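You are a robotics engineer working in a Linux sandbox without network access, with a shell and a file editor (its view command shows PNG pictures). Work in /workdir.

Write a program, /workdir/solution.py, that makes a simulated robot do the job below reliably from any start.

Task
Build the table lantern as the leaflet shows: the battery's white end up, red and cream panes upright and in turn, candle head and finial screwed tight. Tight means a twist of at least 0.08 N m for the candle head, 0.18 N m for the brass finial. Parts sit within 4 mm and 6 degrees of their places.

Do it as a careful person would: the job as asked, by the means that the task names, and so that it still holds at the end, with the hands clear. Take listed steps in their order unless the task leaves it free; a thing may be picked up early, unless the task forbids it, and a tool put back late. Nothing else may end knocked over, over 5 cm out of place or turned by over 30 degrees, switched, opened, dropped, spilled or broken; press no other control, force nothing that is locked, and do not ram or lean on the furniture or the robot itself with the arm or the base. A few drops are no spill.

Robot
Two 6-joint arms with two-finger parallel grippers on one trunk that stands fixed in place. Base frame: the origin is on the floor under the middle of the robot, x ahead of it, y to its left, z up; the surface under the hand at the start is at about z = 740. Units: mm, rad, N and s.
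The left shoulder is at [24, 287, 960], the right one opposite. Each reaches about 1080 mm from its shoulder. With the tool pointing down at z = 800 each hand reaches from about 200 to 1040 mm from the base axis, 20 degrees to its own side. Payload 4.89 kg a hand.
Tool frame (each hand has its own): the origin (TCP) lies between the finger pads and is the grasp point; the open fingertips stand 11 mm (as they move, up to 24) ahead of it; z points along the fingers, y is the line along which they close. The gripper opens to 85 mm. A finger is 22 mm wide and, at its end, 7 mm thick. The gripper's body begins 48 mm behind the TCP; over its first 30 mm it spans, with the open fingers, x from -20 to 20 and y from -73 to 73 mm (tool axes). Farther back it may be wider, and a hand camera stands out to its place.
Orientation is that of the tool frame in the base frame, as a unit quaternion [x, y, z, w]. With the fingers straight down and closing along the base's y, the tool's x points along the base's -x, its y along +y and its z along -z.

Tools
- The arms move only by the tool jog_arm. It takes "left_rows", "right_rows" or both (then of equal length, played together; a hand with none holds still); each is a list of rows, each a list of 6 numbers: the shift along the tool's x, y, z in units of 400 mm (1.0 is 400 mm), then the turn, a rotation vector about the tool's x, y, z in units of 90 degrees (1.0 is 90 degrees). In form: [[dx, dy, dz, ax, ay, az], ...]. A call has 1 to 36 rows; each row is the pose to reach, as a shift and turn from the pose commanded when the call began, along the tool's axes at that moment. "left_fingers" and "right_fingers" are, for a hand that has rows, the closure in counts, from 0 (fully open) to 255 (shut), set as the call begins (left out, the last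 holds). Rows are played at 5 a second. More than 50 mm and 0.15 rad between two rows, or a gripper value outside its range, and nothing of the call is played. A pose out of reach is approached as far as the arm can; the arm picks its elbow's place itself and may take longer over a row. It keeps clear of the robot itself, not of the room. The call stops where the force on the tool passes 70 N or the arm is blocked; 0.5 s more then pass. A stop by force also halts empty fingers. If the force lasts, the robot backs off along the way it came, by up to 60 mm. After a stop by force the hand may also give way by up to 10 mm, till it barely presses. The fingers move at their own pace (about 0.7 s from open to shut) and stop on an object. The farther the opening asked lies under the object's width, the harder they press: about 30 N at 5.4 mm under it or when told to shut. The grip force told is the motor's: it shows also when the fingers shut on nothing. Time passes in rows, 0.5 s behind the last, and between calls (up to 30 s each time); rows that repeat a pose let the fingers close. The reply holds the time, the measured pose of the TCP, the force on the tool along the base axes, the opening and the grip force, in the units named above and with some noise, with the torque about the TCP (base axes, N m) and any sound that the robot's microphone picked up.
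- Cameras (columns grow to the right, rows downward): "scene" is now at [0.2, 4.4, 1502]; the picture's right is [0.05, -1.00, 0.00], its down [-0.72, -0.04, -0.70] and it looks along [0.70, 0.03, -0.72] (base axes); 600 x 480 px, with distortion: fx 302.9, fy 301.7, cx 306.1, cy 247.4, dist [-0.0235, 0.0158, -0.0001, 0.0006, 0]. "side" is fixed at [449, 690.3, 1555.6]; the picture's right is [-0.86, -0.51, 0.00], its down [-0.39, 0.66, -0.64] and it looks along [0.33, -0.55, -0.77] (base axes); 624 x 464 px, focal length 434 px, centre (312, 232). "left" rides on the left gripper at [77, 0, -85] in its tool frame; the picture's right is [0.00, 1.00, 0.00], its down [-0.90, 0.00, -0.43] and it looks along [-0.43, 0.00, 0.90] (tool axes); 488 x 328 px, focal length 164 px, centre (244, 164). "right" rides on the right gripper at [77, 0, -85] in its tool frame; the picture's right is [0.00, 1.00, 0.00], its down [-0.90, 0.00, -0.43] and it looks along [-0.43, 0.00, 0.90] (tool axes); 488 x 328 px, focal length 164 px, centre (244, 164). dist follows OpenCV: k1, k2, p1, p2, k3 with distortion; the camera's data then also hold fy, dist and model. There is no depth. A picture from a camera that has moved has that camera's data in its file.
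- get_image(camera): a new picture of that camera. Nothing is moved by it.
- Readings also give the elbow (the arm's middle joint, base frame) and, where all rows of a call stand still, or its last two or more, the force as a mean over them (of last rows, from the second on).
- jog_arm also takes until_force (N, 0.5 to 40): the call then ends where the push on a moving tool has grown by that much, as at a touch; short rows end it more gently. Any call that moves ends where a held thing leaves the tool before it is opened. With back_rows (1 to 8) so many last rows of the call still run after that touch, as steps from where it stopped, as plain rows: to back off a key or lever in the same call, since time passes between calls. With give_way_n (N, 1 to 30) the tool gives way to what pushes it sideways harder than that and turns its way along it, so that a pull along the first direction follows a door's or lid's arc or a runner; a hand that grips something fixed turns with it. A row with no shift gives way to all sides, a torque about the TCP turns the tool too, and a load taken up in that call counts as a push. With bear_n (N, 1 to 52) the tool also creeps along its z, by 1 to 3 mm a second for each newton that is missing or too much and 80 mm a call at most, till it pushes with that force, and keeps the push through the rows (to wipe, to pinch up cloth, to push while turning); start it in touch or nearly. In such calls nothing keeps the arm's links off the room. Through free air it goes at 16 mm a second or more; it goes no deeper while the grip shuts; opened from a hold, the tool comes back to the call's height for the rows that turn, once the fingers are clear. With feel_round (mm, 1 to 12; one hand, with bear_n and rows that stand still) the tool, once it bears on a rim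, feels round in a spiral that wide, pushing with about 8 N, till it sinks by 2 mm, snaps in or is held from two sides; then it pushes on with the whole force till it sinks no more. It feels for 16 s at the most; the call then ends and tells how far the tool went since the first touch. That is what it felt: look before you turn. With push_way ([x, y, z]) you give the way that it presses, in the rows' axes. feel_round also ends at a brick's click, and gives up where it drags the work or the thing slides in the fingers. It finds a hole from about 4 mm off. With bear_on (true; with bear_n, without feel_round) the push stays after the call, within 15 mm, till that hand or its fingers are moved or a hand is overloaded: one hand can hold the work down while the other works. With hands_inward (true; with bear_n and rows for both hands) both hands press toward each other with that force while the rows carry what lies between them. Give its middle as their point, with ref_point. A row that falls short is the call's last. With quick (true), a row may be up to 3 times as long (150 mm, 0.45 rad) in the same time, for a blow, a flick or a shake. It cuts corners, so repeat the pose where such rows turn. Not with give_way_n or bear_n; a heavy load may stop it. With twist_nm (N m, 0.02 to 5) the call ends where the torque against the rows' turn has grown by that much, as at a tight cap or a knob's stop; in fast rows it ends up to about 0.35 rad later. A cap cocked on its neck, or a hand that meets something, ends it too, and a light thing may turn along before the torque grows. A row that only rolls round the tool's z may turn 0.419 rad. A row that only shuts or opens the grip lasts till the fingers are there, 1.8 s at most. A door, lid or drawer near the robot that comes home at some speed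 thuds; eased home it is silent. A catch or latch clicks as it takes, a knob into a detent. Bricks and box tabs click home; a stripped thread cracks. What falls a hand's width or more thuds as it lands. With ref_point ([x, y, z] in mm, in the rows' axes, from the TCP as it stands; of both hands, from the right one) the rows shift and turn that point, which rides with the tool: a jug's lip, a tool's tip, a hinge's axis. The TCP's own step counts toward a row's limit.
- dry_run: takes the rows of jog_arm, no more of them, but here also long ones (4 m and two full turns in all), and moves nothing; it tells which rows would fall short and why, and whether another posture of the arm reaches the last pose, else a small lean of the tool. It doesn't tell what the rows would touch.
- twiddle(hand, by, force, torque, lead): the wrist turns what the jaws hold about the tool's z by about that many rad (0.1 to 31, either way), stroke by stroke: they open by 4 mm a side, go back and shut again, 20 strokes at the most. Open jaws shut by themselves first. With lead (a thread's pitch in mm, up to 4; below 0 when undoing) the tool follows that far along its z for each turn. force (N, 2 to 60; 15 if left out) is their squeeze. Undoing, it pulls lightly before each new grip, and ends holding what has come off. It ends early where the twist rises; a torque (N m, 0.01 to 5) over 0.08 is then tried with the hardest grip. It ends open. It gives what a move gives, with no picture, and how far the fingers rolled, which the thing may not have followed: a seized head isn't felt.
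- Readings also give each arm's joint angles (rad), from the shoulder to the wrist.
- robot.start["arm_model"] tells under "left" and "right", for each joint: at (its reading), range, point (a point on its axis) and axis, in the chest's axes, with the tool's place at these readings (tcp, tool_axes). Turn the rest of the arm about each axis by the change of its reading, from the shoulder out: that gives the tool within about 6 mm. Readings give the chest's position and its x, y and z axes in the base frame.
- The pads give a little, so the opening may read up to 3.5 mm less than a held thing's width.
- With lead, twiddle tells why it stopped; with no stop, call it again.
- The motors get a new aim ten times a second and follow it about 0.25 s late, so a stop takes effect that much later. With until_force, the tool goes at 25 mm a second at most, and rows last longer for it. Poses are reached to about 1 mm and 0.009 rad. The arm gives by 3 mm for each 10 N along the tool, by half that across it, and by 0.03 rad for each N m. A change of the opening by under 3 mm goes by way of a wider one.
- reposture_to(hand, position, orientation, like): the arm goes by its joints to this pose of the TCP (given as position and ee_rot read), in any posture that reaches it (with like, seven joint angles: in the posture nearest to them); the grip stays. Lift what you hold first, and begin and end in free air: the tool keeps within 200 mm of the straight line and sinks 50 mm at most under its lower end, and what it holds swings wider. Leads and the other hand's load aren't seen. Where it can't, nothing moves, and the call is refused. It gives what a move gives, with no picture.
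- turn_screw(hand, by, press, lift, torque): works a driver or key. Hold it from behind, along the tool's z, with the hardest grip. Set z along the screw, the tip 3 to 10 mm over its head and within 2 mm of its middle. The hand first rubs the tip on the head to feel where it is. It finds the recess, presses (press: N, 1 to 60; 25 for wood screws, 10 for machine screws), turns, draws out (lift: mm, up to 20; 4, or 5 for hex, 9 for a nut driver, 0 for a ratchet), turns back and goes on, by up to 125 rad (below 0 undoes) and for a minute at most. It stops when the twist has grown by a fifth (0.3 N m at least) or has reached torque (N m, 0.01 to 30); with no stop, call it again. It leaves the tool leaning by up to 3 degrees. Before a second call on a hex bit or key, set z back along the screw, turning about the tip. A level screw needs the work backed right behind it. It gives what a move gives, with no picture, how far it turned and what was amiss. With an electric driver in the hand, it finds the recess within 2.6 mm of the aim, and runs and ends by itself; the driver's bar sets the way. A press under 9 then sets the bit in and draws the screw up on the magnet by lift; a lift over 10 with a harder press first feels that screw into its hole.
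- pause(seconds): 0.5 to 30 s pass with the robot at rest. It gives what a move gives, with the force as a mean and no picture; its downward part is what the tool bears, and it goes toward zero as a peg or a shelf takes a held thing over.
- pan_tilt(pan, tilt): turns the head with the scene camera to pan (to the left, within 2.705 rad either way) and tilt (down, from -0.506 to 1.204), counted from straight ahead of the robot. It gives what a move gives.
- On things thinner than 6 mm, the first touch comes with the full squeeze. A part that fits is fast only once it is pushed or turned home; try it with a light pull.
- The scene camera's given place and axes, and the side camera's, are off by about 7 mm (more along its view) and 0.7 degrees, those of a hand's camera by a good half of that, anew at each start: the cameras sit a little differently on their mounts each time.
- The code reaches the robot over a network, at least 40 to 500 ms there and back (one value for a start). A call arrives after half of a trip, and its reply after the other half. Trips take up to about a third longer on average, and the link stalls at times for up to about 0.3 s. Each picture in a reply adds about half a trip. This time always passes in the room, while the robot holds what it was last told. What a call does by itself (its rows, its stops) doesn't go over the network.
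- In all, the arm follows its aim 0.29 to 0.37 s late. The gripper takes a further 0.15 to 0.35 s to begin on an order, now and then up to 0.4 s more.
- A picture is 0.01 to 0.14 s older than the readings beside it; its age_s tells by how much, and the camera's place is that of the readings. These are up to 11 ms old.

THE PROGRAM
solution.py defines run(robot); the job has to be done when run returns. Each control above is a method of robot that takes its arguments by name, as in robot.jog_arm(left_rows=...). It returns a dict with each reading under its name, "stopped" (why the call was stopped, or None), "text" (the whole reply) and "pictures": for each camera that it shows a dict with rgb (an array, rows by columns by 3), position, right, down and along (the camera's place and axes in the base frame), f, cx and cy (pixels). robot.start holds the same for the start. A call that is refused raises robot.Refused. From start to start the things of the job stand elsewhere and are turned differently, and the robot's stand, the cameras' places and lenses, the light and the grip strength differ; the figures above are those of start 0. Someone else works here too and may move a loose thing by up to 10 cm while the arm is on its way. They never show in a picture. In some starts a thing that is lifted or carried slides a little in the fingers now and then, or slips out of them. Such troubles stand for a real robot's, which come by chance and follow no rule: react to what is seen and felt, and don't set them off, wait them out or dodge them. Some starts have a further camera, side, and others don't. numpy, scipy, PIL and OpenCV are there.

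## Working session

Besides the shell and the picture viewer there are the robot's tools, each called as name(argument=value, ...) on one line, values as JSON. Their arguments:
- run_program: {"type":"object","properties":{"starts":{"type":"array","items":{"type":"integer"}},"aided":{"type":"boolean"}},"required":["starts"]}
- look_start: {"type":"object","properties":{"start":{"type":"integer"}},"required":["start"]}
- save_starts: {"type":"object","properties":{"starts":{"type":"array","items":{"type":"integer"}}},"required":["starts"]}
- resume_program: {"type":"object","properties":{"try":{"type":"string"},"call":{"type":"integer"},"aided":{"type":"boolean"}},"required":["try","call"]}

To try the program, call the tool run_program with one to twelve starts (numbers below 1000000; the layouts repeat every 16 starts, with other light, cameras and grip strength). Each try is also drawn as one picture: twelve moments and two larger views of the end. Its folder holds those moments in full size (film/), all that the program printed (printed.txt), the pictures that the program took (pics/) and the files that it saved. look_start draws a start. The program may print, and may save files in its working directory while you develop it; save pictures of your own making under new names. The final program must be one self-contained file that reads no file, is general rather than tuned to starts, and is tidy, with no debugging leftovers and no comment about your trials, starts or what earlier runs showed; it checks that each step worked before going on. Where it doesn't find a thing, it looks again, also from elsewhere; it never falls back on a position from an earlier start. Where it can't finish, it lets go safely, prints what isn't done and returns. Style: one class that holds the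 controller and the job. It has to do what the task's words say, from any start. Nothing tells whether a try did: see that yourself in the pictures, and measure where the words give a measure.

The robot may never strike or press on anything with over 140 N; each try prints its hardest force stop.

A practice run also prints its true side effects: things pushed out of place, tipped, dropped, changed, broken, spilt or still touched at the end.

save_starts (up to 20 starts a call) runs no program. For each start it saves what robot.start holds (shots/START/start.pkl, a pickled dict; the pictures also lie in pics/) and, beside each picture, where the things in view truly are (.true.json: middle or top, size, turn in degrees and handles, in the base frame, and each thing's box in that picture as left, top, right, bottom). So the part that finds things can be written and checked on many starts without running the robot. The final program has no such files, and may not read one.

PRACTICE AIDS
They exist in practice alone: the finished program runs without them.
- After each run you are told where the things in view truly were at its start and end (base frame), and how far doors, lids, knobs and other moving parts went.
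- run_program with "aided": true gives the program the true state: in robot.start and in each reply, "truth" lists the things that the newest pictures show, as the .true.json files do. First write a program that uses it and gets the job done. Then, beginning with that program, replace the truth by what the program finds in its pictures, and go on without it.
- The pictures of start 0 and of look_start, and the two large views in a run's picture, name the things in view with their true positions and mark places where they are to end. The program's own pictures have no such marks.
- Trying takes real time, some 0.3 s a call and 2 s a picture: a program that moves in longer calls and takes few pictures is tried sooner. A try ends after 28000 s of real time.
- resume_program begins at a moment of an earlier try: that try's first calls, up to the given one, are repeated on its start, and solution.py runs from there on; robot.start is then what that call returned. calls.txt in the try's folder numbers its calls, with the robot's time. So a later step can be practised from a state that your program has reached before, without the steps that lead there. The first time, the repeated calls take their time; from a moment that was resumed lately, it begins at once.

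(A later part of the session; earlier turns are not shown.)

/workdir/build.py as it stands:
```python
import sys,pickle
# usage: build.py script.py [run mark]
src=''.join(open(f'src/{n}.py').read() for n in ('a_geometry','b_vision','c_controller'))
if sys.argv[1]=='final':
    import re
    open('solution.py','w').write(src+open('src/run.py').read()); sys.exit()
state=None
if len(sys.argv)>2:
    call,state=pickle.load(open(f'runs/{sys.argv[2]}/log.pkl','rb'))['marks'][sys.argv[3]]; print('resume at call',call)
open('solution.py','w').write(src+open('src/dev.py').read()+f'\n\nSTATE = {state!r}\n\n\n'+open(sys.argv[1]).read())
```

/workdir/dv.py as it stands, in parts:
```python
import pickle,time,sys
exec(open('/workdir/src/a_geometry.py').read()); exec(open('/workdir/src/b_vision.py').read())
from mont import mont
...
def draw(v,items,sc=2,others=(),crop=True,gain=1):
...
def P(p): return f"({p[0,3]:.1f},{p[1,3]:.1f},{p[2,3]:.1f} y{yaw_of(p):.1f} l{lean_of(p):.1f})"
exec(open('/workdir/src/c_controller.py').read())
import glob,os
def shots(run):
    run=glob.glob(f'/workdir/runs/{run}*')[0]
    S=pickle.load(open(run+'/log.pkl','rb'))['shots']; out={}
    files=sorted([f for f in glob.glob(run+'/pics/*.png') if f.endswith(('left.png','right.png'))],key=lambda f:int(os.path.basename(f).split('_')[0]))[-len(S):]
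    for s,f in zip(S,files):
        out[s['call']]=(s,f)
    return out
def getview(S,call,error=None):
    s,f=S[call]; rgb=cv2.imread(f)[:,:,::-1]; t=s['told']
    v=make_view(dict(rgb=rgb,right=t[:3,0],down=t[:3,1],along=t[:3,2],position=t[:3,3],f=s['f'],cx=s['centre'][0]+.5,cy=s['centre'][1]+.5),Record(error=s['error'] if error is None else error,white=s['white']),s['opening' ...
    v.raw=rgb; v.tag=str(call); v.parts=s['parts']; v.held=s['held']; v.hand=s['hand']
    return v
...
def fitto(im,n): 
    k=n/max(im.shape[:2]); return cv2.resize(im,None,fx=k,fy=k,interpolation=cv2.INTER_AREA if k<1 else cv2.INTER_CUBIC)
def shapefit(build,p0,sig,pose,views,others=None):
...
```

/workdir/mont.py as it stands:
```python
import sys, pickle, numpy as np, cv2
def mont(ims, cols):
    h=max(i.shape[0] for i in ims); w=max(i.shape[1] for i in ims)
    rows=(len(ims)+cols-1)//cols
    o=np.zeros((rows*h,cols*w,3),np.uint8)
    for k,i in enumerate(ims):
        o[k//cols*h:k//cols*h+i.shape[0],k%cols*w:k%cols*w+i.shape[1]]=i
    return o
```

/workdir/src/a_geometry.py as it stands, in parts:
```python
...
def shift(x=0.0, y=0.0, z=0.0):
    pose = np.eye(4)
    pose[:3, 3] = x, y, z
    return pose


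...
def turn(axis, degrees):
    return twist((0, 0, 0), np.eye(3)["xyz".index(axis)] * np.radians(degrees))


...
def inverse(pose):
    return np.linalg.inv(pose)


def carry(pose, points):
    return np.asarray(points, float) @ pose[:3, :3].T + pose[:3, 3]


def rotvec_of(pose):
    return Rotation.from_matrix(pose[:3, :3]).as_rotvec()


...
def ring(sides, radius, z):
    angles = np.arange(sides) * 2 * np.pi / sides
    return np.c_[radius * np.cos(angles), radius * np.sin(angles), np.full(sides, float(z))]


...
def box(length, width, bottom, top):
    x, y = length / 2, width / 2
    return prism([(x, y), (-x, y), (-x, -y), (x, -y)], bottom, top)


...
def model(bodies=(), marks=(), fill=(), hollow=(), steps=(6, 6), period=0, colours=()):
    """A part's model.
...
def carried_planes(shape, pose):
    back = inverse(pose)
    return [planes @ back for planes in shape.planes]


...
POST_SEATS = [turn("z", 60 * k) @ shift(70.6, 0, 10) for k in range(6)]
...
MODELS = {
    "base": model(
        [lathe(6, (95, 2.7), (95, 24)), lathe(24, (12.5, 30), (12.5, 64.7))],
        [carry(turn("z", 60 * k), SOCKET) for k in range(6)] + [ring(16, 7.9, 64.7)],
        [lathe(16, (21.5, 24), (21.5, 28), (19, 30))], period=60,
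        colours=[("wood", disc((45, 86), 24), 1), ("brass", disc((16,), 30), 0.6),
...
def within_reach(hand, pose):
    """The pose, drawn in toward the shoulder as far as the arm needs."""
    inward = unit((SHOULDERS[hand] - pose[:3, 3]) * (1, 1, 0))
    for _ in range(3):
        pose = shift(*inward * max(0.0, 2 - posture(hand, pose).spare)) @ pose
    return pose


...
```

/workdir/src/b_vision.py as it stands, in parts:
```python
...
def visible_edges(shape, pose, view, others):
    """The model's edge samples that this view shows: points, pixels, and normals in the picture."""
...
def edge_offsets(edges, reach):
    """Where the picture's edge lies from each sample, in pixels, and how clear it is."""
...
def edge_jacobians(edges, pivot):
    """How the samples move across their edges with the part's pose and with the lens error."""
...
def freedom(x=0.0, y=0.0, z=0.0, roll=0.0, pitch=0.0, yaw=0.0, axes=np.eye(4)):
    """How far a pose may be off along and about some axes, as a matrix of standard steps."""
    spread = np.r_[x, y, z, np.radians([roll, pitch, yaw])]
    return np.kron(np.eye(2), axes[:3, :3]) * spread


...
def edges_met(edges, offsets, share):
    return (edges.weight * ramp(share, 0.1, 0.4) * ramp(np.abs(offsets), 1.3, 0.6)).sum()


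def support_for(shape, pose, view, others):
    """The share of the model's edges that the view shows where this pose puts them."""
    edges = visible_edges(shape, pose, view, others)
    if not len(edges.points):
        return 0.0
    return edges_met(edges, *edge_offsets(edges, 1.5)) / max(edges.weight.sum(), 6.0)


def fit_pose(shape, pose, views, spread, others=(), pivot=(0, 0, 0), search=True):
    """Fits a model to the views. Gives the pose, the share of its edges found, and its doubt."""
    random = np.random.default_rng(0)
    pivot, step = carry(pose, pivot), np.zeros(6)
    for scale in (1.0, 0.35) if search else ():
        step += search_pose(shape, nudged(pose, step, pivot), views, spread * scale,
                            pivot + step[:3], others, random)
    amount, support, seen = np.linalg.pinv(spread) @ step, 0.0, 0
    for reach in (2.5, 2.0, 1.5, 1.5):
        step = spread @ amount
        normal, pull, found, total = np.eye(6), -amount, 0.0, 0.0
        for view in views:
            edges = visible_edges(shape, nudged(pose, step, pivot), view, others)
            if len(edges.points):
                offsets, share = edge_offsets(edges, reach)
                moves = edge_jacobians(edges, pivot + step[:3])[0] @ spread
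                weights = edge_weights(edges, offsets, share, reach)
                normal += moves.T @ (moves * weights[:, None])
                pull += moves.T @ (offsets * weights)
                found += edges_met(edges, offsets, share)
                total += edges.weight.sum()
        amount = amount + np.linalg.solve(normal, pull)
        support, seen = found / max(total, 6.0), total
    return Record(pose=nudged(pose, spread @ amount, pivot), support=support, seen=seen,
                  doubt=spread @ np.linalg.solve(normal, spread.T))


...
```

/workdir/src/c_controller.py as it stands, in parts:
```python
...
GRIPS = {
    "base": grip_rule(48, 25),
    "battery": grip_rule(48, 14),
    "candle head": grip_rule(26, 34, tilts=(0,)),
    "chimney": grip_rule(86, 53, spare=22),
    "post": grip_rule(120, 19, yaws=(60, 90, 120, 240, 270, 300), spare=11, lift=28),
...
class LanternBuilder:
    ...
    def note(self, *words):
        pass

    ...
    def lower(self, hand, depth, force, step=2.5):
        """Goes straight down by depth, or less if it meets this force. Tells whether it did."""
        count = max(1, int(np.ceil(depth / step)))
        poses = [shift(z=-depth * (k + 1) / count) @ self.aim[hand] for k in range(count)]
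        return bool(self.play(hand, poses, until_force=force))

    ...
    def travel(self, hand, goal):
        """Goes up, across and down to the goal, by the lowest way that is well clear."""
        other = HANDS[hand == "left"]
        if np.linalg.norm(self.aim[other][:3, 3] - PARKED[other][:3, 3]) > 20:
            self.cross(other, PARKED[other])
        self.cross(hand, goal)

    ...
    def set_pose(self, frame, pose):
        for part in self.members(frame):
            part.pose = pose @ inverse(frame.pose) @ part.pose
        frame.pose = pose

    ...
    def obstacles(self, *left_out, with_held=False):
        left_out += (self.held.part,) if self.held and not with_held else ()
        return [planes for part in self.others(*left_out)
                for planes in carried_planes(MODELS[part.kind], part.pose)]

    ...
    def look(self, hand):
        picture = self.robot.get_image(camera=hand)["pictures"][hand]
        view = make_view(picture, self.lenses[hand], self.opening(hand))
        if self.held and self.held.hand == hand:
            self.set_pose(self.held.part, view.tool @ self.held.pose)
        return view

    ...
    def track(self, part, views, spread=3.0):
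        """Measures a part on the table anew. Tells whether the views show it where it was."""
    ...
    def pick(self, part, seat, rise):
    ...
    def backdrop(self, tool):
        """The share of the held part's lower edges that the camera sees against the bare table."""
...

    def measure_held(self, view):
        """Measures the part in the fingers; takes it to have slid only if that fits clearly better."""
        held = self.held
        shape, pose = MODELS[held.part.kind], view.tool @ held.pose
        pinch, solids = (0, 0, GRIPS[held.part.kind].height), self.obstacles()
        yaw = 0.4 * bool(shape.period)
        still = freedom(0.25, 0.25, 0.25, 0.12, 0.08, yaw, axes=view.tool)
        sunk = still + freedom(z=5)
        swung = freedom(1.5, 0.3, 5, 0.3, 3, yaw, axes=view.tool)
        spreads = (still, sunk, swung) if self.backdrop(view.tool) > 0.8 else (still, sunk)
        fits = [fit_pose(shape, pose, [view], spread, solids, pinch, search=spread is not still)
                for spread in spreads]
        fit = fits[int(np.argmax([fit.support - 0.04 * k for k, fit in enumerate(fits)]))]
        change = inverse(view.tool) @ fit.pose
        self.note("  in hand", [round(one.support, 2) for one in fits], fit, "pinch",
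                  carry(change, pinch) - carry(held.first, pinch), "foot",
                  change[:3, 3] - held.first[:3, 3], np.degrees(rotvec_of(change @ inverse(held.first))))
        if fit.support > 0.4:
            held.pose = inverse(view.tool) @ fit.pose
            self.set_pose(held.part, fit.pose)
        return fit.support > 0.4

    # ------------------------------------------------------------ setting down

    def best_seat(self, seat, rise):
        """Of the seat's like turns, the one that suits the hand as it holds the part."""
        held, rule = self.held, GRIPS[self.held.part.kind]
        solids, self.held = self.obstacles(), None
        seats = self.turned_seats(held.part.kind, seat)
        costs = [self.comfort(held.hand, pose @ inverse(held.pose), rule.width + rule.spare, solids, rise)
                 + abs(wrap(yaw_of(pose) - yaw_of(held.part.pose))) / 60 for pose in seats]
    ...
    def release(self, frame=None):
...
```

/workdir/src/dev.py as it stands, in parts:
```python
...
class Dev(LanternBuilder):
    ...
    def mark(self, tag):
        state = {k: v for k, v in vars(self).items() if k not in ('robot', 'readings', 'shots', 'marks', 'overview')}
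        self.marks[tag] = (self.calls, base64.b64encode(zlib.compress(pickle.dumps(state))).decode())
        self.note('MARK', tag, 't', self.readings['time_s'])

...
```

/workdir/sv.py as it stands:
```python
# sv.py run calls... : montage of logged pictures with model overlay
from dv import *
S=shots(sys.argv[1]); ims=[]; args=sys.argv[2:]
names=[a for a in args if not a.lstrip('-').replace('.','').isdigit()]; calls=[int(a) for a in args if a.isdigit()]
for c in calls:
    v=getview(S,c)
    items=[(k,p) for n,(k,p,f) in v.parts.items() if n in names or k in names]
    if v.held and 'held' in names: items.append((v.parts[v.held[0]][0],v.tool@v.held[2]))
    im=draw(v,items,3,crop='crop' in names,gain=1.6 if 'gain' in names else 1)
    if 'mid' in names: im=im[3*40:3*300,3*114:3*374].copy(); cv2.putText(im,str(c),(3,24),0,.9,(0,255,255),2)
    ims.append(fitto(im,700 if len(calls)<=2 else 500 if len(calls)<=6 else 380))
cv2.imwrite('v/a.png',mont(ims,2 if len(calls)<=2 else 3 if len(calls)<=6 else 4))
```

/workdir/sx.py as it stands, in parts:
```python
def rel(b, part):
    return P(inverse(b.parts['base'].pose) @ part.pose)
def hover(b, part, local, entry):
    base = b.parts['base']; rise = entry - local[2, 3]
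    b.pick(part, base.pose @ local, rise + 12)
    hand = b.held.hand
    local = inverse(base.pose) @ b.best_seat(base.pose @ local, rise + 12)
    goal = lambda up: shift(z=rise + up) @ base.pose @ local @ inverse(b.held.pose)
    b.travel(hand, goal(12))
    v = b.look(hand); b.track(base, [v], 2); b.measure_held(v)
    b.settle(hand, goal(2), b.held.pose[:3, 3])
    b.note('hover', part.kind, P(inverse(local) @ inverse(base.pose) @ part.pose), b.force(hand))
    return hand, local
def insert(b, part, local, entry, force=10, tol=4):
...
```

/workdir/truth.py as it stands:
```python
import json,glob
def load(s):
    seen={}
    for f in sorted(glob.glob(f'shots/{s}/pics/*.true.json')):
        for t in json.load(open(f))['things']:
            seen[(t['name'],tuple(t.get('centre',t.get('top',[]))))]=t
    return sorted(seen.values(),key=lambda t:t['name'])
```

```bash
cd /workdir; python3 - <<'EOF'
s=open('src/b_vision.py').read()
old=s[s.index("def support_for("):s.index("def fit_pose(")]
new='''def height_support(shape, pose, view, others):
    """Of the model's edges that tell its height, the share that the view shows at this pose."""
    edges = visible_edges(shape, pose, view, others)
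    if not len(edges.points):
        return 0.0
    edges.weight = edges.weight * edge_jacobians(edges, pose[:3, 3])[0][:, 2] ** 2
    return edges_met(edges, *edge_offsets(edges, 1.5)) / (edges.weight.sum() + 1)


'''
s=s.replace(old,new)
open('src/b_vision.py','w').write(s)
s=open('src/c_controller.py').read()
old=s[s.index("    def measure_held(self, view):"):s.index("    # ------------------------------------------------------------ setting down")]
new='''    def measure_held(self, view):
        """Measures the part in the fingers: it may have slid down in them, or swung."""
        held, solids = self.held, self.obstacles()
        shape, pose = MODELS[held.part.kind], view.tool @ held.pose
        slides = np.arange(-6, 36, 0.75)
        scores = [height_support(shape, shift(z=-slide) @ pose, view, solids) + 0.12 * (abs(slide) < 2)
                  for slide in slides]
        slide = slides[np.argmax(scores)] * (max(scores) > 0.45)
        pinch, yaw = (0, 0, GRIPS[held.part.kind].height), 0.4 * bool(shape.period)
        still = freedom(0.25, 0.25, 0.5, 0.12, 0.08, yaw, axes=view.tool)
        swung = freedom(1.5, 0.3, 1.5, 0.3, 3, yaw, axes=view.tool)
        spreads = (still, swung) if self.backdrop(view.tool) > 0.8 else (still,)
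        fits = [fit_pose(shape, shift(z=-slide) @ pose, [view], spread, solids, pinch, spread is swung)
                for spread in spreads]
        fit = fits[int(np.argmax([fit.support - 0.08 * k for k, fit in enumerate(fits)]))]
        change = inverse(view.tool) @ fit.pose
        self.note("  in hand", slide, round(max(scores), 2), np.array([one.support for one in fits]), "pinch",
                  carry(change, pinch) - carry(held.first, pinch), "foot",
                  change[:3, 3] - held.first[:3, 3], np.degrees(rotvec_of(change @ inverse(held.first))))
        if fit.support > 0.4:
            held.pose = inverse(view.tool) @ fit.pose
            self.set_pose(held.part, fit.pose)
        return fit.support > 0.4

    def slid(self):
        """How far the held part has slid down in the fingers."""
        pinch = (0, 0, GRIPS[self.held.part.kind].height)
        return np.linalg.norm(carry(self.held.pose, pinch) - carry(self.held.first, pinch))

'''
s=s.replace(old,new)
open('src/c_controller.py','w').write(s)
s=open('sx.py').read()
s=s.replace('''    b.pick(part, base.pose @ local, rise + 12)
''','''    while True:
        frame, was = part.frame, part.pose
        b.pick(part, base.pose @ local, rise + 12)
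        if b.slid() < 10: break
        b.note('REGRIP'); b.lower(b.held.hand, 35, 4); b.release(frame); part.pose = was
''').replace('''    b.travel(hand, goal(12))
    v = b.look(hand); b.track(base, [v], 2); b.measure_held(v)
''','''    b.travel(hand, within_reach(hand, goal(30)))
    v = b.look(hand); b.track(base, [v], 2); b.measure_held(v)
''')
open('sx.py','w').write(s)
EOF
cat > s5a.py <<'EOF'
def script(b):
    base = b.parts['base']
    for k in (4, 5):
        part = b.parts[f'post {k}']
        hand, local, left = insert(b, part, POST_SEATS[k], 26)
        if left > 5: return
        b.release(base); part.pose = base.pose @ local
        v = b.look(hand); b.track(base, [v], 2)
        b.mark(f'post {k}')
    for n, k in enumerate((0, 2, 4, 1, 3, 5)):
        part = b.parts[f'pane {n}']
        hand, local, left = insert(b, part, turn('z', 30 + 60 * k) @ shift(63, 0, 26) @ turn('z', 90), 152.5, 6)
        if left > 5: return
        b.release(base)
        v = b.look(hand); b.track(base, [v], 2)
        b.mark(f'pane {n}')
EOF
cat sx.py s5a.py > s5.py; python3 build.py s5.py 016_start0 'post 3'
```

```text
resume at call 423
```

resume_program(try="016_start0", call=423)

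```text
start 0: the program ran to its end; ended at 1680 s after 248 calls; force stops 0; side effects: none; picture: runs/017_start0/film.png
truly, at the start (base frame, mm): lantern base middle [824.0, 188.0, 772.0], turned 15.0 degrees; lantern post middle [831.0, 492.0, 817.0], turned 179.0 degrees; red lantern pane middle [857.0, 36.0, 808.0], turned -2.0 degrees; lantern post middle [829.0, 422.0, 817.0], turned 179.0 degrees; cream lantern pane middle [853.0, -69.0, 808.0], turned -2.0 degrees; lantern post middle [827.0, 352.0, 817.0], turned 179.0 degrees; red lantern pane middle [856.0, 1.0, 808.0], turned -2.0 degrees; lantern post middle [885.0, 491.0, 817.0], turned 179.0 degrees; cream lantern pane middle [852.0, -104.0, 808.0], turned -2.0 degrees; lantern post middle [883.0, 421.0, 817.0], turned 179.0 degrees; red lantern pane middle [855.0, -34.0, 808.0], turned -2.0 degrees; lantern post middle [881.0, 351.0, 817.0], turned 179.0 degrees; cream lantern pane middle [851.0, -139.0, 808.0], turned -2.0 degrees; blue battery middle [986.0, 448.0, 764.0], turned -65.0 degrees; frosted chimney middle [614.0, 111.0, 790.0], turned 4.0 degrees; lantern crown middle [652.0, 408.0, 779.0], turned -94.0 degrees
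truly, at the end (base frame, mm): lantern base middle [665.0, -20.0, 772.0], turned -32.0 degrees; lantern post middle [667.0, 50.0, 821.0], turned 88.0 degrees; red lantern pane middle [728.0, -22.0, 828.0], turned 88.0 degrees; lantern post middle [727.0, 13.0, 821.0], turned 28.0 degrees; cream lantern pane middle [698.0, 34.0, 828.0], turned -32.0 degrees; lantern post middle [724.0, -57.0, 821.0], turned -32.0 degrees; red lantern pane middle [635.0, 35.0, 828.0], turned 28.0 degrees; lantern post middle [662.0, -90.0, 821.0], turned -93.0 degrees; cream lantern pane middle [601.0, -18.0, 828.0], turned 88.0 degrees; lantern post middle [602.0, -53.0, 821.0], turned -152.0 degrees; red lantern pane middle [632.0, -74.0, 828.0], turned -32.0 degrees; lantern post middle [605.0, 17.0, 821.0], turned 148.0 degrees; cream lantern pane middle [694.0, -76.0, 828.0], turned 28.0 degrees; frosted chimney middle [664.0, -20.0, 816.0], turned 2.0 degrees; lantern crown middle [652.0, 408.0, 779.0], turned -94.0 degrees; lantern roof middle [656.0, -245.0, 763.0], turned -134.0 degrees
.65]
[608]   in hand 0.0 0.64 [0.98] pinch [ 0.11 -0.06 -0.79] foot [ 0.15 -0.19 -0.78] [0.07 0.02 0.02]
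[608] DOWN pane True [ -0.01  -0.11 128.46] [0.53 0.3  0.95] [-0.04  1.16  1.09] [0.  1.2 0.3] [-0.02, 0.0, -0.01] 4.0
[611]   track base 0.35 (665.0,-20.3,740.0 y-32.1 l0.0) s0.81 n717 [-0.19 -0.03]
[611] MARK pane 3 t 1544.6
[611] plan pane ('right', 0, 0, 54)
[614]   track pane rack 0.61 (856.0,-22.5,740.0 y-1.2 l0.0) s0.82 n225 [0.46 6.89]
[616]   in rack (854.6,-76.1,746.0 y-1.2 l0.6) s0.88 n91 [-0.31 -1.04  0.  ]
[628]   gripped 3.8 25.7 [ 0.5 -0.8  0.3]
[629]   lifted 3.8 [ 0.   0.6 -0.7]
[630]   in hand 0.75 0.73 [0.88] pinch [-0.02 -0.3   0.81] foot [-0.03 -1.06  0.82] [ 0.42 -0.    0.37]
[633]   track base 0.3 (664.6,-20.0,740.0 y-31.9 l0.0) s0.85 n685 [-0.32  0.31]
[633]   in hand 0.0 0.59 [0.91] pinch [ 0.02 -0.28  0.9 ] foot [ 0.01 -0.88  0.91] [0.33 0.   0.35]
[635] hover pane (0.1,0.2,127.7 y0.2 l0.2) [-0.4  0.8 -0.7]
[640]     < jog_arm stopped in row 15 (right hand): touch
[641]   track base 0.22 (664.7,-19.5,740.0 y-31.9 l0.0) s0.78 n547 [0.08 0.49]
[641]   in hand 0.0 0.63 [0.93] pinch [ 0.01 -0.03  0.92] foot [ 0.   -0.67  0.92] [0.35 0.   0.55]
[641] DOWN pane True [ -0.25   0.33 128.4 ] [ 0.57  0.89 -0.51] [ 0.26  1.13 -0.27] [2.3 0.4 0.7] [0.03, -0.14, -0.06] 3.8
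[644]   track base 0.33 (664.8,-19.5,740.0 y-31.9 l0.0) s0.77 n726 [0.04 0.01]
[644] MARK pane 4 t 1615.9
[644] plan pane ('right', 0, 0, 21)
[647]   track pane rack 0.83 (856.2,-15.2,740.0 y-1.2 l0.0) s0.78 n142 [0.12 7.34]
[649]   in rack (854.0,-103.7,746.0 y-1.4 l0.5) s0.87 n91 [-0.25 -1.01  0.  ]
[657]   gripped 3.9 26.3 [-0.8 -0.9  0.1]
[658]   lifted 3.9 [-0.5  0.2 -0.2]
[659]   in hand 0.0 0.73 [0.9] pinch [-0.03 -0.15  0.07] foot [-0.03 -0.87  0.08] [0.39 0.   0.36]
[661]   track base 0.12 (665.3,-20.2,740.0 y-32.0 l0.0) s0.85 n799 [ 0.51 -0.77]
[661]   in hand 0.75 0.73 [0.92] pinch [-0.09 -0.08  0.74] foot [-0.08 -0.77  0.75] [0.38 0.01 0.35]
[662] hover pane (0.2,0.2,128.5 y0.1 l0.4) [ 0.5 -0.4 -0.5]
[667]     < jog_arm stopped in row 15 (right hand): touch
[668]   track base 0.37 (664.9,-20.4,740.0 y-32.1 l0.0) s0.69 n640 [-0.4  -0.14]
[668]   in hand -1.5 0.73 [0.92] pinch [-0.09 -0.02 -0.76] foot [-0.09 -0.72 -0.76] [0.39 0.01 0.45]
[668] DOWN pane True [ -0.22  -0.28 129.06] [ 0.19 -0.28 -0.54] [0.66 0.14 1.04] [-1.3  1.4  1.5] [0.16, 0.07, -0.03] 3.9
[671]   track base 0.31 (664.9,-20.2,740.0 y-31.9 l0.0) s0.73 n843 [0.07 0.17]
[671] MARK pane 5 t 1678.6
```

```bash
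cd /workdir; grep -v "track base" runs/017_start0/printed.txt | cut -c1-200 | head -90
```

```text
[423] plan post ('left', 0, 90, 4)
[427]   track post rack 0.96 (856.2,421.8,740.0 y-1.6 l0.0) s0.69 n141 [-0.02 -0.14]
[429]   in rack (883.4,421.1,746.0 y178.1 l0.2) s0.87 n59 [0.15 0.08 0.  ]
[440]   gripped 18.7 30.1 [ 0.1  0.3 -0.4]
[441]   lifted 18.7 [ 1.2  0.6 -0.6]
[442]   in hand -0.75 0.7 [0.71] pinch [-0.07  0.24 -0.61] foot [-0.11  0.15 -0.61] [ 0.04 -0.02 -0.22]
[445]   in hand 0.0 0.93 [0.8] pinch [-0.12  0.31 -0.69] foot [-0.14  0.13 -0.69] [ 0.08 -0.01 -0.3 ]
[449] hover post (0.3,0.0,17.9 y0.1 l0.1) [-0.1 -0.6 -0.4]
[451]     < jog_arm stopped in row 11 (left hand): touch
[452]   in hand -0.75 0.95 [0.8] pinch [-0.1   0.32 -1.2 ] foot [-0.12  0.08 -1.2 ] [ 0.12 -0.01 -0.38]
[452] DOWN post True [ 0.34  0.03 17.9 ] [0.31 0.97 0.6 ] [0.45 0.2  1.5 ] [ 0.7 -0.2  0.7] [0.06, 0.01, -0.02] 18.7
[455] MARK post 4 t 1193.5
[455] plan post ('left', 0, 90, 4)
[458]   track post rack 0.87 (856.8,421.0,740.0 y-1.0 l0.0) s0.63 n101 [ 0.6  -0.83]
[460]   in rack (885.3,490.7,746.0 y178.5 l0.3) s0.82 n59 [0.18 0.22 0.  ]
[467]   gripped 18.4 29.6 [-0.5  0.3 -0.4]
[468]   lifted 18.4 [-0.2 -0.1 -0.1]
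[469]   in hand -0.75 0.76 [0.8] pinch [-0.06  0.3  -0.4 ] foot [-0.1   0.17 -0.4 ] [ 0.06 -0.02 -0.1 ]
[472]   in hand 4.5 0.81 [0.81] pinch [-0.14  0.17  3.97] foot [-0.22  0.15  3.97] [ 0.01 -0.04 -0.19]
[474] hover post (0.3,-0.4,18.6 y-0.1 l0.1) [ 0.2 -0.7 -1. ]
[477]     < jog_arm stopped in row 11 (left hand): touch
[478]   in hand 0.0 0.93 [0.78] pinch [-0.14  0.16  3.84] foot [-0.23  0.19  3.84] [-0.02 -0.04 -0.26]
[478] DOWN post True [ 0.19 -0.53 17.34] [ 1.01 -0.47 -1.36] [ 0.62 -0.07 -1.13] [0.8 1.1 1.1] [0.01, -0.02, 0.0] 18.4
[481] MARK post 5 t 1263.2
[481] plan pane ('left', 15, 0, 88)
[484]   track pane rack 0.61 (853.5,-48.0,740.0 y-2.4 l0.0) s0.80 n629 [-1.54  5.22]
[486]   in rack (857.1,37.7,746.0 y-1.6 l0.7) s0.81 n115 [-0.07 -1.71  0.  ]
[493]   gripped 4.1 25.7 [-0.3 -1.3  0.3]
[494]   lifted 4.1 [-1.2  0.5 -0.3]
[495]   in hand -0.75 0.91 [0.82] pinch [-0.27  0.16 -0.76] foot [-0.28  0.41 -0.76] [-0.04 -0.    0.36]
[498]   in hand 0.0 0.92 [0.95] pinch [-0.17  0.11 -0.73] foot [-0.14  0.37 -0.74] [-0.05  0.02  0.34]
[503] hover pane (-0.1,-0.0,128.0 y-0.0 l0.3) [-0.2  0.   0.2]
[512]     < jog_arm stopped in row 14 (left hand): touch
[513]   in hand 0.0 0.43 [0.9] pinch [-0.14  0.16 -0.62] foot [-0.12  0.43 -0.63] [-0.05  0.01  0.38]
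[513] DOWN pane True [  0.16   0.   127.65] [-0.71 -0.67  1.13] [-0.52 -0.26  0.92] [-0.3  0.2  0.3] [0.02, 0.04, -0.01] 4.1
[516] MARK pane 0 t 1337.0
[516] plan pane ('right', 15, 0, 86)
[522]   track pane rack 0.69 (854.2,-44.1,740.0 y-1.8 l0.0) s0.69 n521 [0.75 3.98]
[524]   in rack (856.0,6.3,746.0 y-1.6 l0.1) s0.86 n99 [ 0.15 -2.07  0.  ]
[537]   gripped 4.1 26.1 [-0.6 -0.5 -0.6]
[538]   lifted 4.1 [-0.5 -0.1 -0.2]
[539]   in hand -0.75 0.92 [0.93] pinch [-0.12 -0.03 -0.84] foot [-0.09  0.41 -0.85] [-0.18  0.02  0.26]
[541]   in hand 0.0 0.92 [0.69] pinch [-0.07 -0.04 -0.9 ] foot [-0.01  0.07 -0.91] [-0.08  0.03 -0.06]
[545] hover pane (0.4,0.2,128.5 y-0.2 l0.1) [0.  0.  0.3]
[551]     < jog_arm stopped in row 15 (right hand): touch
[552]   in hand -1.5 0.5 [0.72] pinch [-0.46  0.08 -2.33] foot [-0.4   0.23 -2.34] [-0.07  0.03  0.07]
[552] DOWN pane True [  0.51   0.16 129.28] [-0.08 -0.18  0.88] [-0.2  -0.05  2.2 ] [0.6 0.4 0.8] [0.04, 0.01, 0.02] 4.1
[555] MARK pane 1 t 1422.0
[555] plan pane ('right', 0, 0, 77)
[558]   track pane rack 0.66 (855.2,-38.2,740.0 y-1.8 l0.0) s0.73 n380 [1.04 5.86]
[560]   in rack (855.7,-21.2,746.0 y-1.5 l0.3) s0.85 n108 [-0.06 -0.51  0.  ]
[567]   gripped 3.7 25.8 [ 0.2 -2.3  0.6]
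[568]   lifted 3.7 [-0.4 -0.8  0. ]
[569]   in hand 0.0 0.71 [0.97] pinch [-0.02 -0.04 -0.  ] foot [-0.03 -0.4  -0.  ] [ 0.2  -0.   -0.15]
[571]   in hand 2.25 0.6 [0.94] pinch [-0.02  0.13  2.3 ] foot [-0.04 -0.21  2.3 ] [ 0.19 -0.01 -0.36]
[573] hover pane (0.1,0.2,127.8 y-0.1 l0.4) [ 0.8 -0.3  0.3]
[580]     < jog_arm stopped in row 15 (right hand): touch
[581]   in hand 0.0 0.7 [1.] pinch [0.02 0.16 2.38] foot [-0.   -0.18  2.38] [ 0.19 -0.01 -0.33]
[581] DOWN pane True [  0.19  -0.21 128.5 ] [0.85 0.44 0.3 ] [0.4  0.66 0.19] [0.2 0.  0.1] [0.0, 0.01, 0.0] 3.7
[584] MARK pane 2 t 1484.7
[584] plan pane ('right', 0, 0, 65)
[587]   track pane rack 0.7 (855.6,-29.4,740.0 y-1.2 l0.0) s0.82 n308 [0.32 8.79]
[589]   in rack (855.2,-48.2,746.0 y-1.4 l0.6) s0.90 n90 [ 0.04 -1.32  0.  ]
[598]   gripped 4.0 26.1 [-0.2 -1.6  1.1]
[599]   lifted 4.0 [-0.6  0.9 -0.1]
[600]   in hand 0.75 0.75 [0.92] pinch [ 0.06 -0.16  0.81] foot [ 0.07 -0.41  0.81] [0.14 0.01 0.2 ]
[602]   in hand -1.5 0.75 [0.95] pinch [ 0.11 -0.07 -0.75] foot [ 0.15 -0.19 -0.75] [0.07 0.02 0.02]
[603] hover pane (0.5,-0.2,127.8 y0.2 l0.4) [ 1.1 -0.4 -0.3]
[607]     < jog_arm stopped in row 15 (right hand): touch
[608]   in hand 0.0 0.64 [0.98] pinch [ 0.11 -0.06 -0.79] foot [ 0.15 -0.19 -0.78] [0.07 0.02 0.02]
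[608] DOWN pane True [ -0.01  -0.11 128.46] [0.53 0.3  0.95] [-0.04  1.16  1.09] [0.  1.2 0.3] [-0.02, 0.0, -0.01] 4.0
[611] MARK pane 3 t 1544.6
[611] plan pane ('right', 0, 0, 54)
[614]   track pane rack 0.61 (856.0,-22.5,740.0 y-1.2 l0.0) s0.82 n225 [0.46 6.89]
[616]   in rack (854.6,-76.1,746.0 y-1.2 l0.6) s0.88 n91 [-0.31 -1.04  0.  ]
[628]   gripped 3.8 25.7 [ 0.5 -0.8  0.3]
[629]   lifted 3.8 [ 0.   0.6 -0.7]
[630]   in hand 0.75 0.73 [0.88] pinch [-0.02 -0.3   0.81] foot [-0.03 -1.06  0.82] [ 0.42 -0.    0.37]
[633]   in hand 0.0 0.59 [0.91] pinch [ 0.02 -0.28  0.9 ] foot [ 0.01 -0.88  0.91] [0.33 0.   0.35]
[635] hover pane (0.1,0.2,127.7 y0.2 l0.2) [-0.4  0.8 -0.7]
[640]     < jog_arm stopped in row 15 (right hand): touch
[641]   in hand 0.0 0.63 [0.93] pinch [ 0.01 -0.03  0.92] foot [ 0.   -0.67  0.92] [0.35 0.   0.55]
[641] DOWN pane True [ -0.25   0.33 128.4 ] [ 0.57  0.89 -0.51] [ 0.26  1.13 -0.27] [2.3 0.4 0.7] [0.03, -0.14, -0.06] 3.8
[644] MARK pane 4 t 1615.9
[644] plan pane ('right', 0, 0, 21)
[647]   track pane rack 0.83 (856.2,-15.2,740.0 y-1.2 l0.0) s0.78 n142 [0.12 7.34]
[649]   in rack (854.0,-103.7,746.0 y-1.4 l0.5) s0.87 n91 [-0.25 -1.01  0.  ]
[657]   gripped 3.9 26.3 [-0.8 -0.9  0.1]
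[658]   lifted 3.9 [-0.5  0.2 -0.2]
[659]   in hand 0.0 0.73 [0.9] pinch [-0.03 -0.15  0.07] foot [-0.03 -0.87  0.08] [0.39 0.   0.36]
```

```bash
cd /workdir; python3 sv.py 017 558 560 569 587 589 600 mid "pane rack" pane; sed -n '/^557 /,/^572 /p' runs/017_start0/calls.txt
```

```text
557 1430.0 s jog_arm
558 1430.5 s get_image
559 1432.5 s jog_arm
560 1433.0 s get_image
561 1435.9 s jog_arm
562 1437.4 s jog_arm
563 1438.7 s jog_arm
564 1440.0 s jog_arm
565 1443.8 s jog_arm
566 1445.4 s jog_arm
567 1447.3 s jog_arm
568 1449.8 s jog_arm
569 1450.3 s get_image
570 1457.0 s jog_arm
571 1457.6 s get_image
572 1460.9 s jog_arm
```

View /workdir/v/a.png

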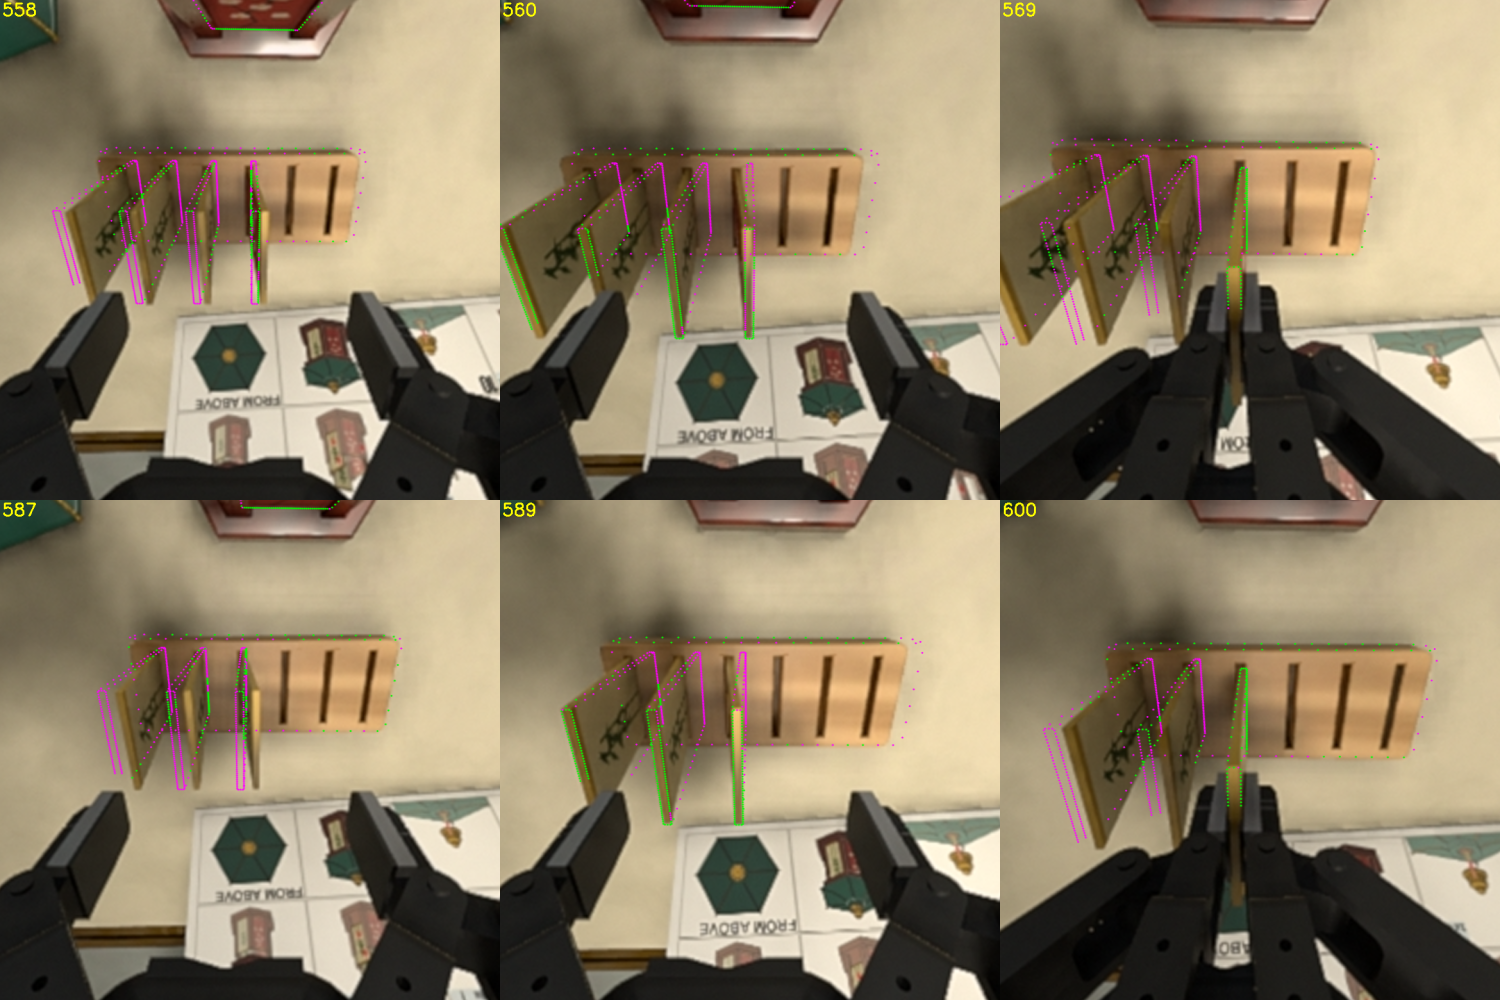

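```bash
cd /workdir; cat > t13.py <<'EOF'
from dv import *
S=shots('017')
def build(p):
    L,W,H,sl,sw,pitch=p
    return model([box(W,L,0,H)],[carry(shift(0,(k-2.5)*pitch),box(sl,sw,H,H)[0]) for k in range(6)],steps=(6,12),period=180)
ims=[]
for calls,y in (((647,649),-19),((614,616),-27)):
    vs=[getview(S,c) for c in calls]
    pose=vs[1].parts['pane rack'][1]; pose=shift(y=y-pose[1,3])@pose
    oth=lambda v:[pl for n,(k,p,f) in vs[1].parts.items() if k=='pane' for pl in carried_planes(model([box(64,14,0,127)]),p)]
    pose=fit_pose(build([214,80,24,62,6,35]),pose,vs,freedom(3,3,yaw=1),oth(0)).pose
    sh,pose=shapefit(build,[214,80,24,62,6,35],[4,3,1,2,1,.3],pose,vs,oth)
    ims+=[fitto(draw(v,[(sh,pose)],4,oth(v)),700) for v in vs[1:]]
def build(p):
    L,W,H,r,a,c=p
    return model([box(W,L,0,H)],[carry(shift(x*a,y*c),ring(16,r,H)) for x in (-1,1) for y in (-1,0,1)],steps=(6,12),period=180)
for calls in ((458,460),(427,429)):
    vs=[getview(S,c) for c in calls]
    pose=vs[1].parts['post rack'][1]
    oth=lambda v:[pl for n,(k,p,f) in vs[1].parts.items() if k=='post' for pl in carried_planes(MODELS[k],p)]
    sh,pose=shapefit(build,[204,104,24,16.5,27,70],[4,3,1,2,.5,.5],pose,vs,oth)
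    ims+=[fitto(draw(v,[(sh,pose)],4,oth(v)),500) for v in vs[1:]]
cv2.imwrite('v/a.png',mont(ims,2))
EOF
python3 t13.py
```

```text
[216.03  80.86  26.21  63.24   5.5   35.23] [0.76 0.4  0.71 0.67 0.2  0.12] (856.6,-24.0,740.0 y-1.3 l0.0) [0.23 0.22]
[215.99  80.31  26.45  63.17   5.84  35.25] [0.77 0.39 0.72 0.64 0.22 0.13] (856.1,-31.7,740.0 y-1.1 l0.0) [0.18 0.22]
[205.17 100.54  25.64  14.87  27.39  71.21] [0.84 0.46 0.8  0.19 0.23 0.31] (856.6,418.0,740.0 y-1.7 l0.0) [0.3 0.3]
[204.55 101.01  25.32  15.13  27.5   71.08] [0.8  0.49 0.86 0.16 0.22 0.31] (857.1,419.6,740.0 y-1.7 l0.0) [0.33 0.35]
```

View /workdir/v/a.png

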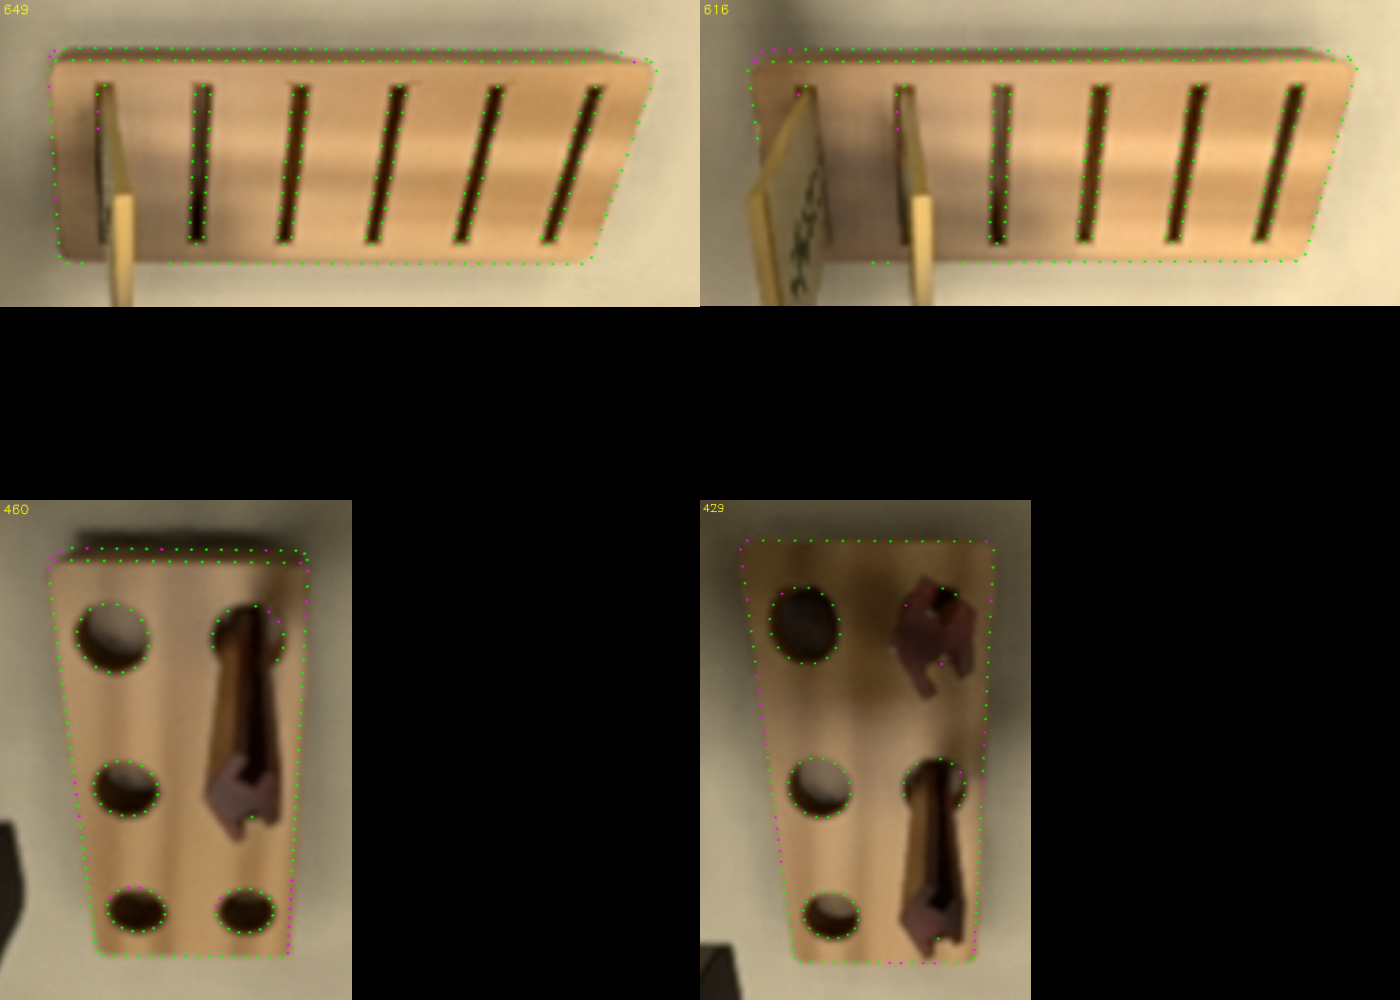

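```bash
cd /workdir; python3 - <<'EOF'
s=open('t13.py').read()
s=s.replace("[214,80,24,62,6,35],[4,3,1,2,1,.3]","[214,80,27,62,6,35],[4,3,4,2,1,.01]").replace("[204,104,24,16.5,27,70],[4,3,1,2,.5,.5]","[204,100,28,15,27,70],[4,3,4,2,.5,.01]")
open('t13.py','w').write(s)
EOF
python3 t13.py
cat > s5a.py <<'EOF'
def script(b):
    base = b.parts['base']
    part = b.parts['crown']
    hand, local, left = insert(b, part, shift(z=142), 152.5, 10, tol=8)
    if left > 8: return
    b.release(base); v = b.look(hand); b.track(base, [v], 2)
    b.note('crown at', rel(b, part))
    b.mark('crown')
    z = (inverse(base.pose) @ part.pose)[2, 3]
    part = b.parts['roof']
    hand, local, left = insert(b, part, shift(z=z + 18), z + 78, 8, tol=10)
    if left > 10: return
    b.release(base); v = b.look(hand); b.track(base, [v], 2)
    b.note('roof at', rel(b, part))
    b.mark('roof')
EOF
cat sx.py s5a.py > s5.py; python3 build.py s5.py 017_start0 'pane 5'
```

```text
[214.41  79.95  28.17  62.93   5.46  35.  ] [0.55 0.29 0.43 0.68 0.2  0.01] (856.0,-24.7,740.0 y-1.3 l0.0) [0.22 0.2 ]
[214.05  79.22  28.83  62.77   5.77  35.  ] [0.6  0.32 0.53 0.64 0.22 0.01] (855.4,-32.2,740.0 y-1.1 l0.0) [0.16 0.19]
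[200.38  98.29  31.09  14.54  26.98  70.  ] [0.86 0.48 0.87 0.18 0.22 0.01] (857.3,421.2,740.0 y-1.7 l0.0) [0.31 0.29]
[200.46  98.75  30.55  14.81  27.08  70.  ] [0.77 0.48 0.87 0.16 0.21 0.01] (857.7,421.1,740.0 y-1.7 l0.0) [0.31 0.33]
resume at call 671
```

resume_program(try="017_start0", call=671)

```text
start 0: the program ran to its end; ended at 1826 s after 64 calls; force stops 0; side effects: none; picture: runs/018_start0/film.png
truly, at the start (base frame, mm): lantern base middle [824.0, 188.0, 772.0], turned 15.0 degrees; lantern post middle [831.0, 492.0, 817.0], turned 179.0 degrees; red lantern pane middle [857.0, 36.0, 808.0], turned -2.0 degrees; lantern post middle [829.0, 422.0, 817.0], turned 179.0 degrees; cream lantern pane middle [853.0, -69.0, 808.0], turned -2.0 degrees; lantern post middle [827.0, 352.0, 817.0], turned 179.0 degrees; red lantern pane middle [856.0, 1.0, 808.0], turned -2.0 degrees; lantern post middle [885.0, 491.0, 817.0], turned 179.0 degrees; cream lantern pane middle [852.0, -104.0, 808.0], turned -2.0 degrees; lantern post middle [883.0, 421.0, 817.0], turned 179.0 degrees; red lantern pane middle [855.0, -34.0, 808.0], turned -2.0 degrees; lantern post middle [881.0, 351.0, 817.0], turned 179.0 degrees; cream lantern pane middle [851.0, -139.0, 808.0], turned -2.0 degrees; blue battery middle [986.0, 448.0, 764.0], turned -65.0 degrees; frosted chimney middle [614.0, 111.0, 790.0], turned 4.0 degrees; lantern crown middle [652.0, 408.0, 779.0], turned -94.0 degrees
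truly, at the end (base frame, mm): lantern base middle [665.0, -20.0, 772.0], turned -32.0 degrees; lantern post middle [667.0, 51.0, 821.0], turned 88.0 degrees; red lantern pane middle [728.0, -22.0, 828.0], turned 88.0 degrees; lantern post middle [727.0, 13.0, 821.0], turned 28.0 degrees; cream lantern pane middle [698.0, 34.0, 828.0], turned -32.0 degrees; lantern post middle [724.0, -58.0, 821.0], turned -32.0 degrees; red lantern pane middle [636.0, 36.0, 828.0], turned 28.0 degrees; lantern post middle [662.0, -90.0, 821.0], turned -92.0 degrees; cream lantern pane middle [601.0, -18.0, 828.0], turned 88.0 degrees; lantern post middle [602.0, -53.0, 821.0], turned -152.0 degrees; red lantern pane middle [632.0, -74.0, 828.0], turned -32.0 degrees; lantern post middle [605.0, 17.0, 821.0], turned 148.0 degrees; cream lantern pane middle [694.0, -76.0, 828.0], turned 28.0 degrees; frosted chimney middle [664.0, -20.0, 816.0], turned 2.0 degrees; lantern crown middle [665.0, -20.0, 921.0], turned -152.0 degrees; lantern roof middle [665.0, -21.0, 923.0], turned -92.0 degrees
[671] plan crown ('left', 0, 0, 1)
[676]   track crown 0.61 (652.2,408.1,740.0 y25.4 l0.0) s0.87 n103 [-0.33 -0.22]
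[678]   track crown 0.68 (651.7,407.5,740.0 y25.6 l0.0) s0.86 n107 [-0.5 -0.6]
[685]   gripped 23.8 30.3 [-0.3 -0.4  0.9]
[686]   lifted 23.8 [ 0.1 -0.1 -2.4]
[687]   in hand 0.0 1.03 [0.91] pinch [-0.06  0.05  0.2 ] foot [-0.05  0.03  0.2 ] [0.03 0.   0.09]
[690]   track base 0.21 (664.9,-20.2,740.0 y-31.9 l0.0) s0.00 n0 [0. 0.]
[690]   in hand 0.0 1.02 [0.97] pinch [-0.1   0.25  0.04] foot [-0.09  0.27  0.04] [-0.03  0.01  0.08]
[692] hover crown (0.0,-0.4,12.1 y-0.1 l0.3) [-0.5 -0.8 -1.1]
[694]     < jog_arm stopped in row 9 (left hand): touch
[695]   track base 0.32 (664.9,-20.2,740.0 y-31.9 l0.0) s0.00 n0 [0. 0.]
[695]   in hand 0.0 1.01 [0.94] pinch [-0.    0.32 -0.03] foot [ 0.02  0.37 -0.03] [-0.06  0.02  0.1 ]
[695] DOWN crown True [-0.46  0.36 12.86] [-0.36  1.01 -0.14] [-1.27  1.34 -0.17] [-0.1 -1.   1. ] [0.02, -0.05, 0.0] 23.8
[698]   track base 0.19 (665.0,-20.5,740.0 y-31.7 l0.0) s0.91 n97 [ 0.06 -0.27]
[698] crown at (-1.3,1.3,141.8 y-0.1 l0.3)
[698] MARK crown t 1743.4
[698] plan roof ('right', 0, 0, 1)
[703]   track roof 0.92 (655.8,-244.4,740.0 y-14.3 l0.0) s0.94 n125 [-0.51  3.32]
[705]   track roof 0.92 (655.4,-244.3,740.0 y-14.4 l0.0) s0.73 n120 [-0.36  0.19]
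[713]   gripped 47.0 29.7 [-0.4  0.   0. ]
[714]   lifted 47.0 [-0.4  0.  -1.8]
[715]   in hand -1.5 1.08 [0.97] pinch [-0.21 -0.08 -1.48] foot [-0.23 -0.11 -1.48] [ 0.04 -0.03  0.09]
[718]   track base 0.0 (665.0,-20.5,740.0 y-31.7 l0.0) s0.00 n0 [0. 0.]
[718]   in hand 0.0 1.07 [0.98] pinch [-0.34 -0.05 -1.35] foot [-0.38 -0.08 -1.35] [ 0.03 -0.05 -0.04]
[725] hover roof (0.1,0.4,62.1 y0.2 l0.2) [-0.3 -1.3 -2. ]
[731]     < jog_arm stopped in row 18 (right hand): touch
[732]   track base 0.0 (665.0,-20.5,740.0 y-31.7 l0.0) s0.00 n0 [0. 0.]
[732]   in hand 0.0 1.07 [0.97] pinch [-0.24  0.01 -1.33] foot [-0.26 -0.02 -1.33] [ 0.04 -0.03  0.05]
[732] DOWN roof True [ 0.22  0.32 62.12] [-0.74 -0.41  1.62] [-0.82 -0.02  1.55] [0.9 1.1 1.7] [-0.03, 0.01, 0.07] 47.0
[735]   track base 0.05 (665.2,-20.0,740.0 y-31.7 l0.0) s0.96 n118 [0.15 0.44]
[735] roof at (-0.4,-0.7,161.4 y60.1 l0.1)
[735] MARK roof t 1824.9
```

```bash
cd /workdir; python3 sv.py 018 690 698 718 735 mid gain
```

```text
(no output)
```

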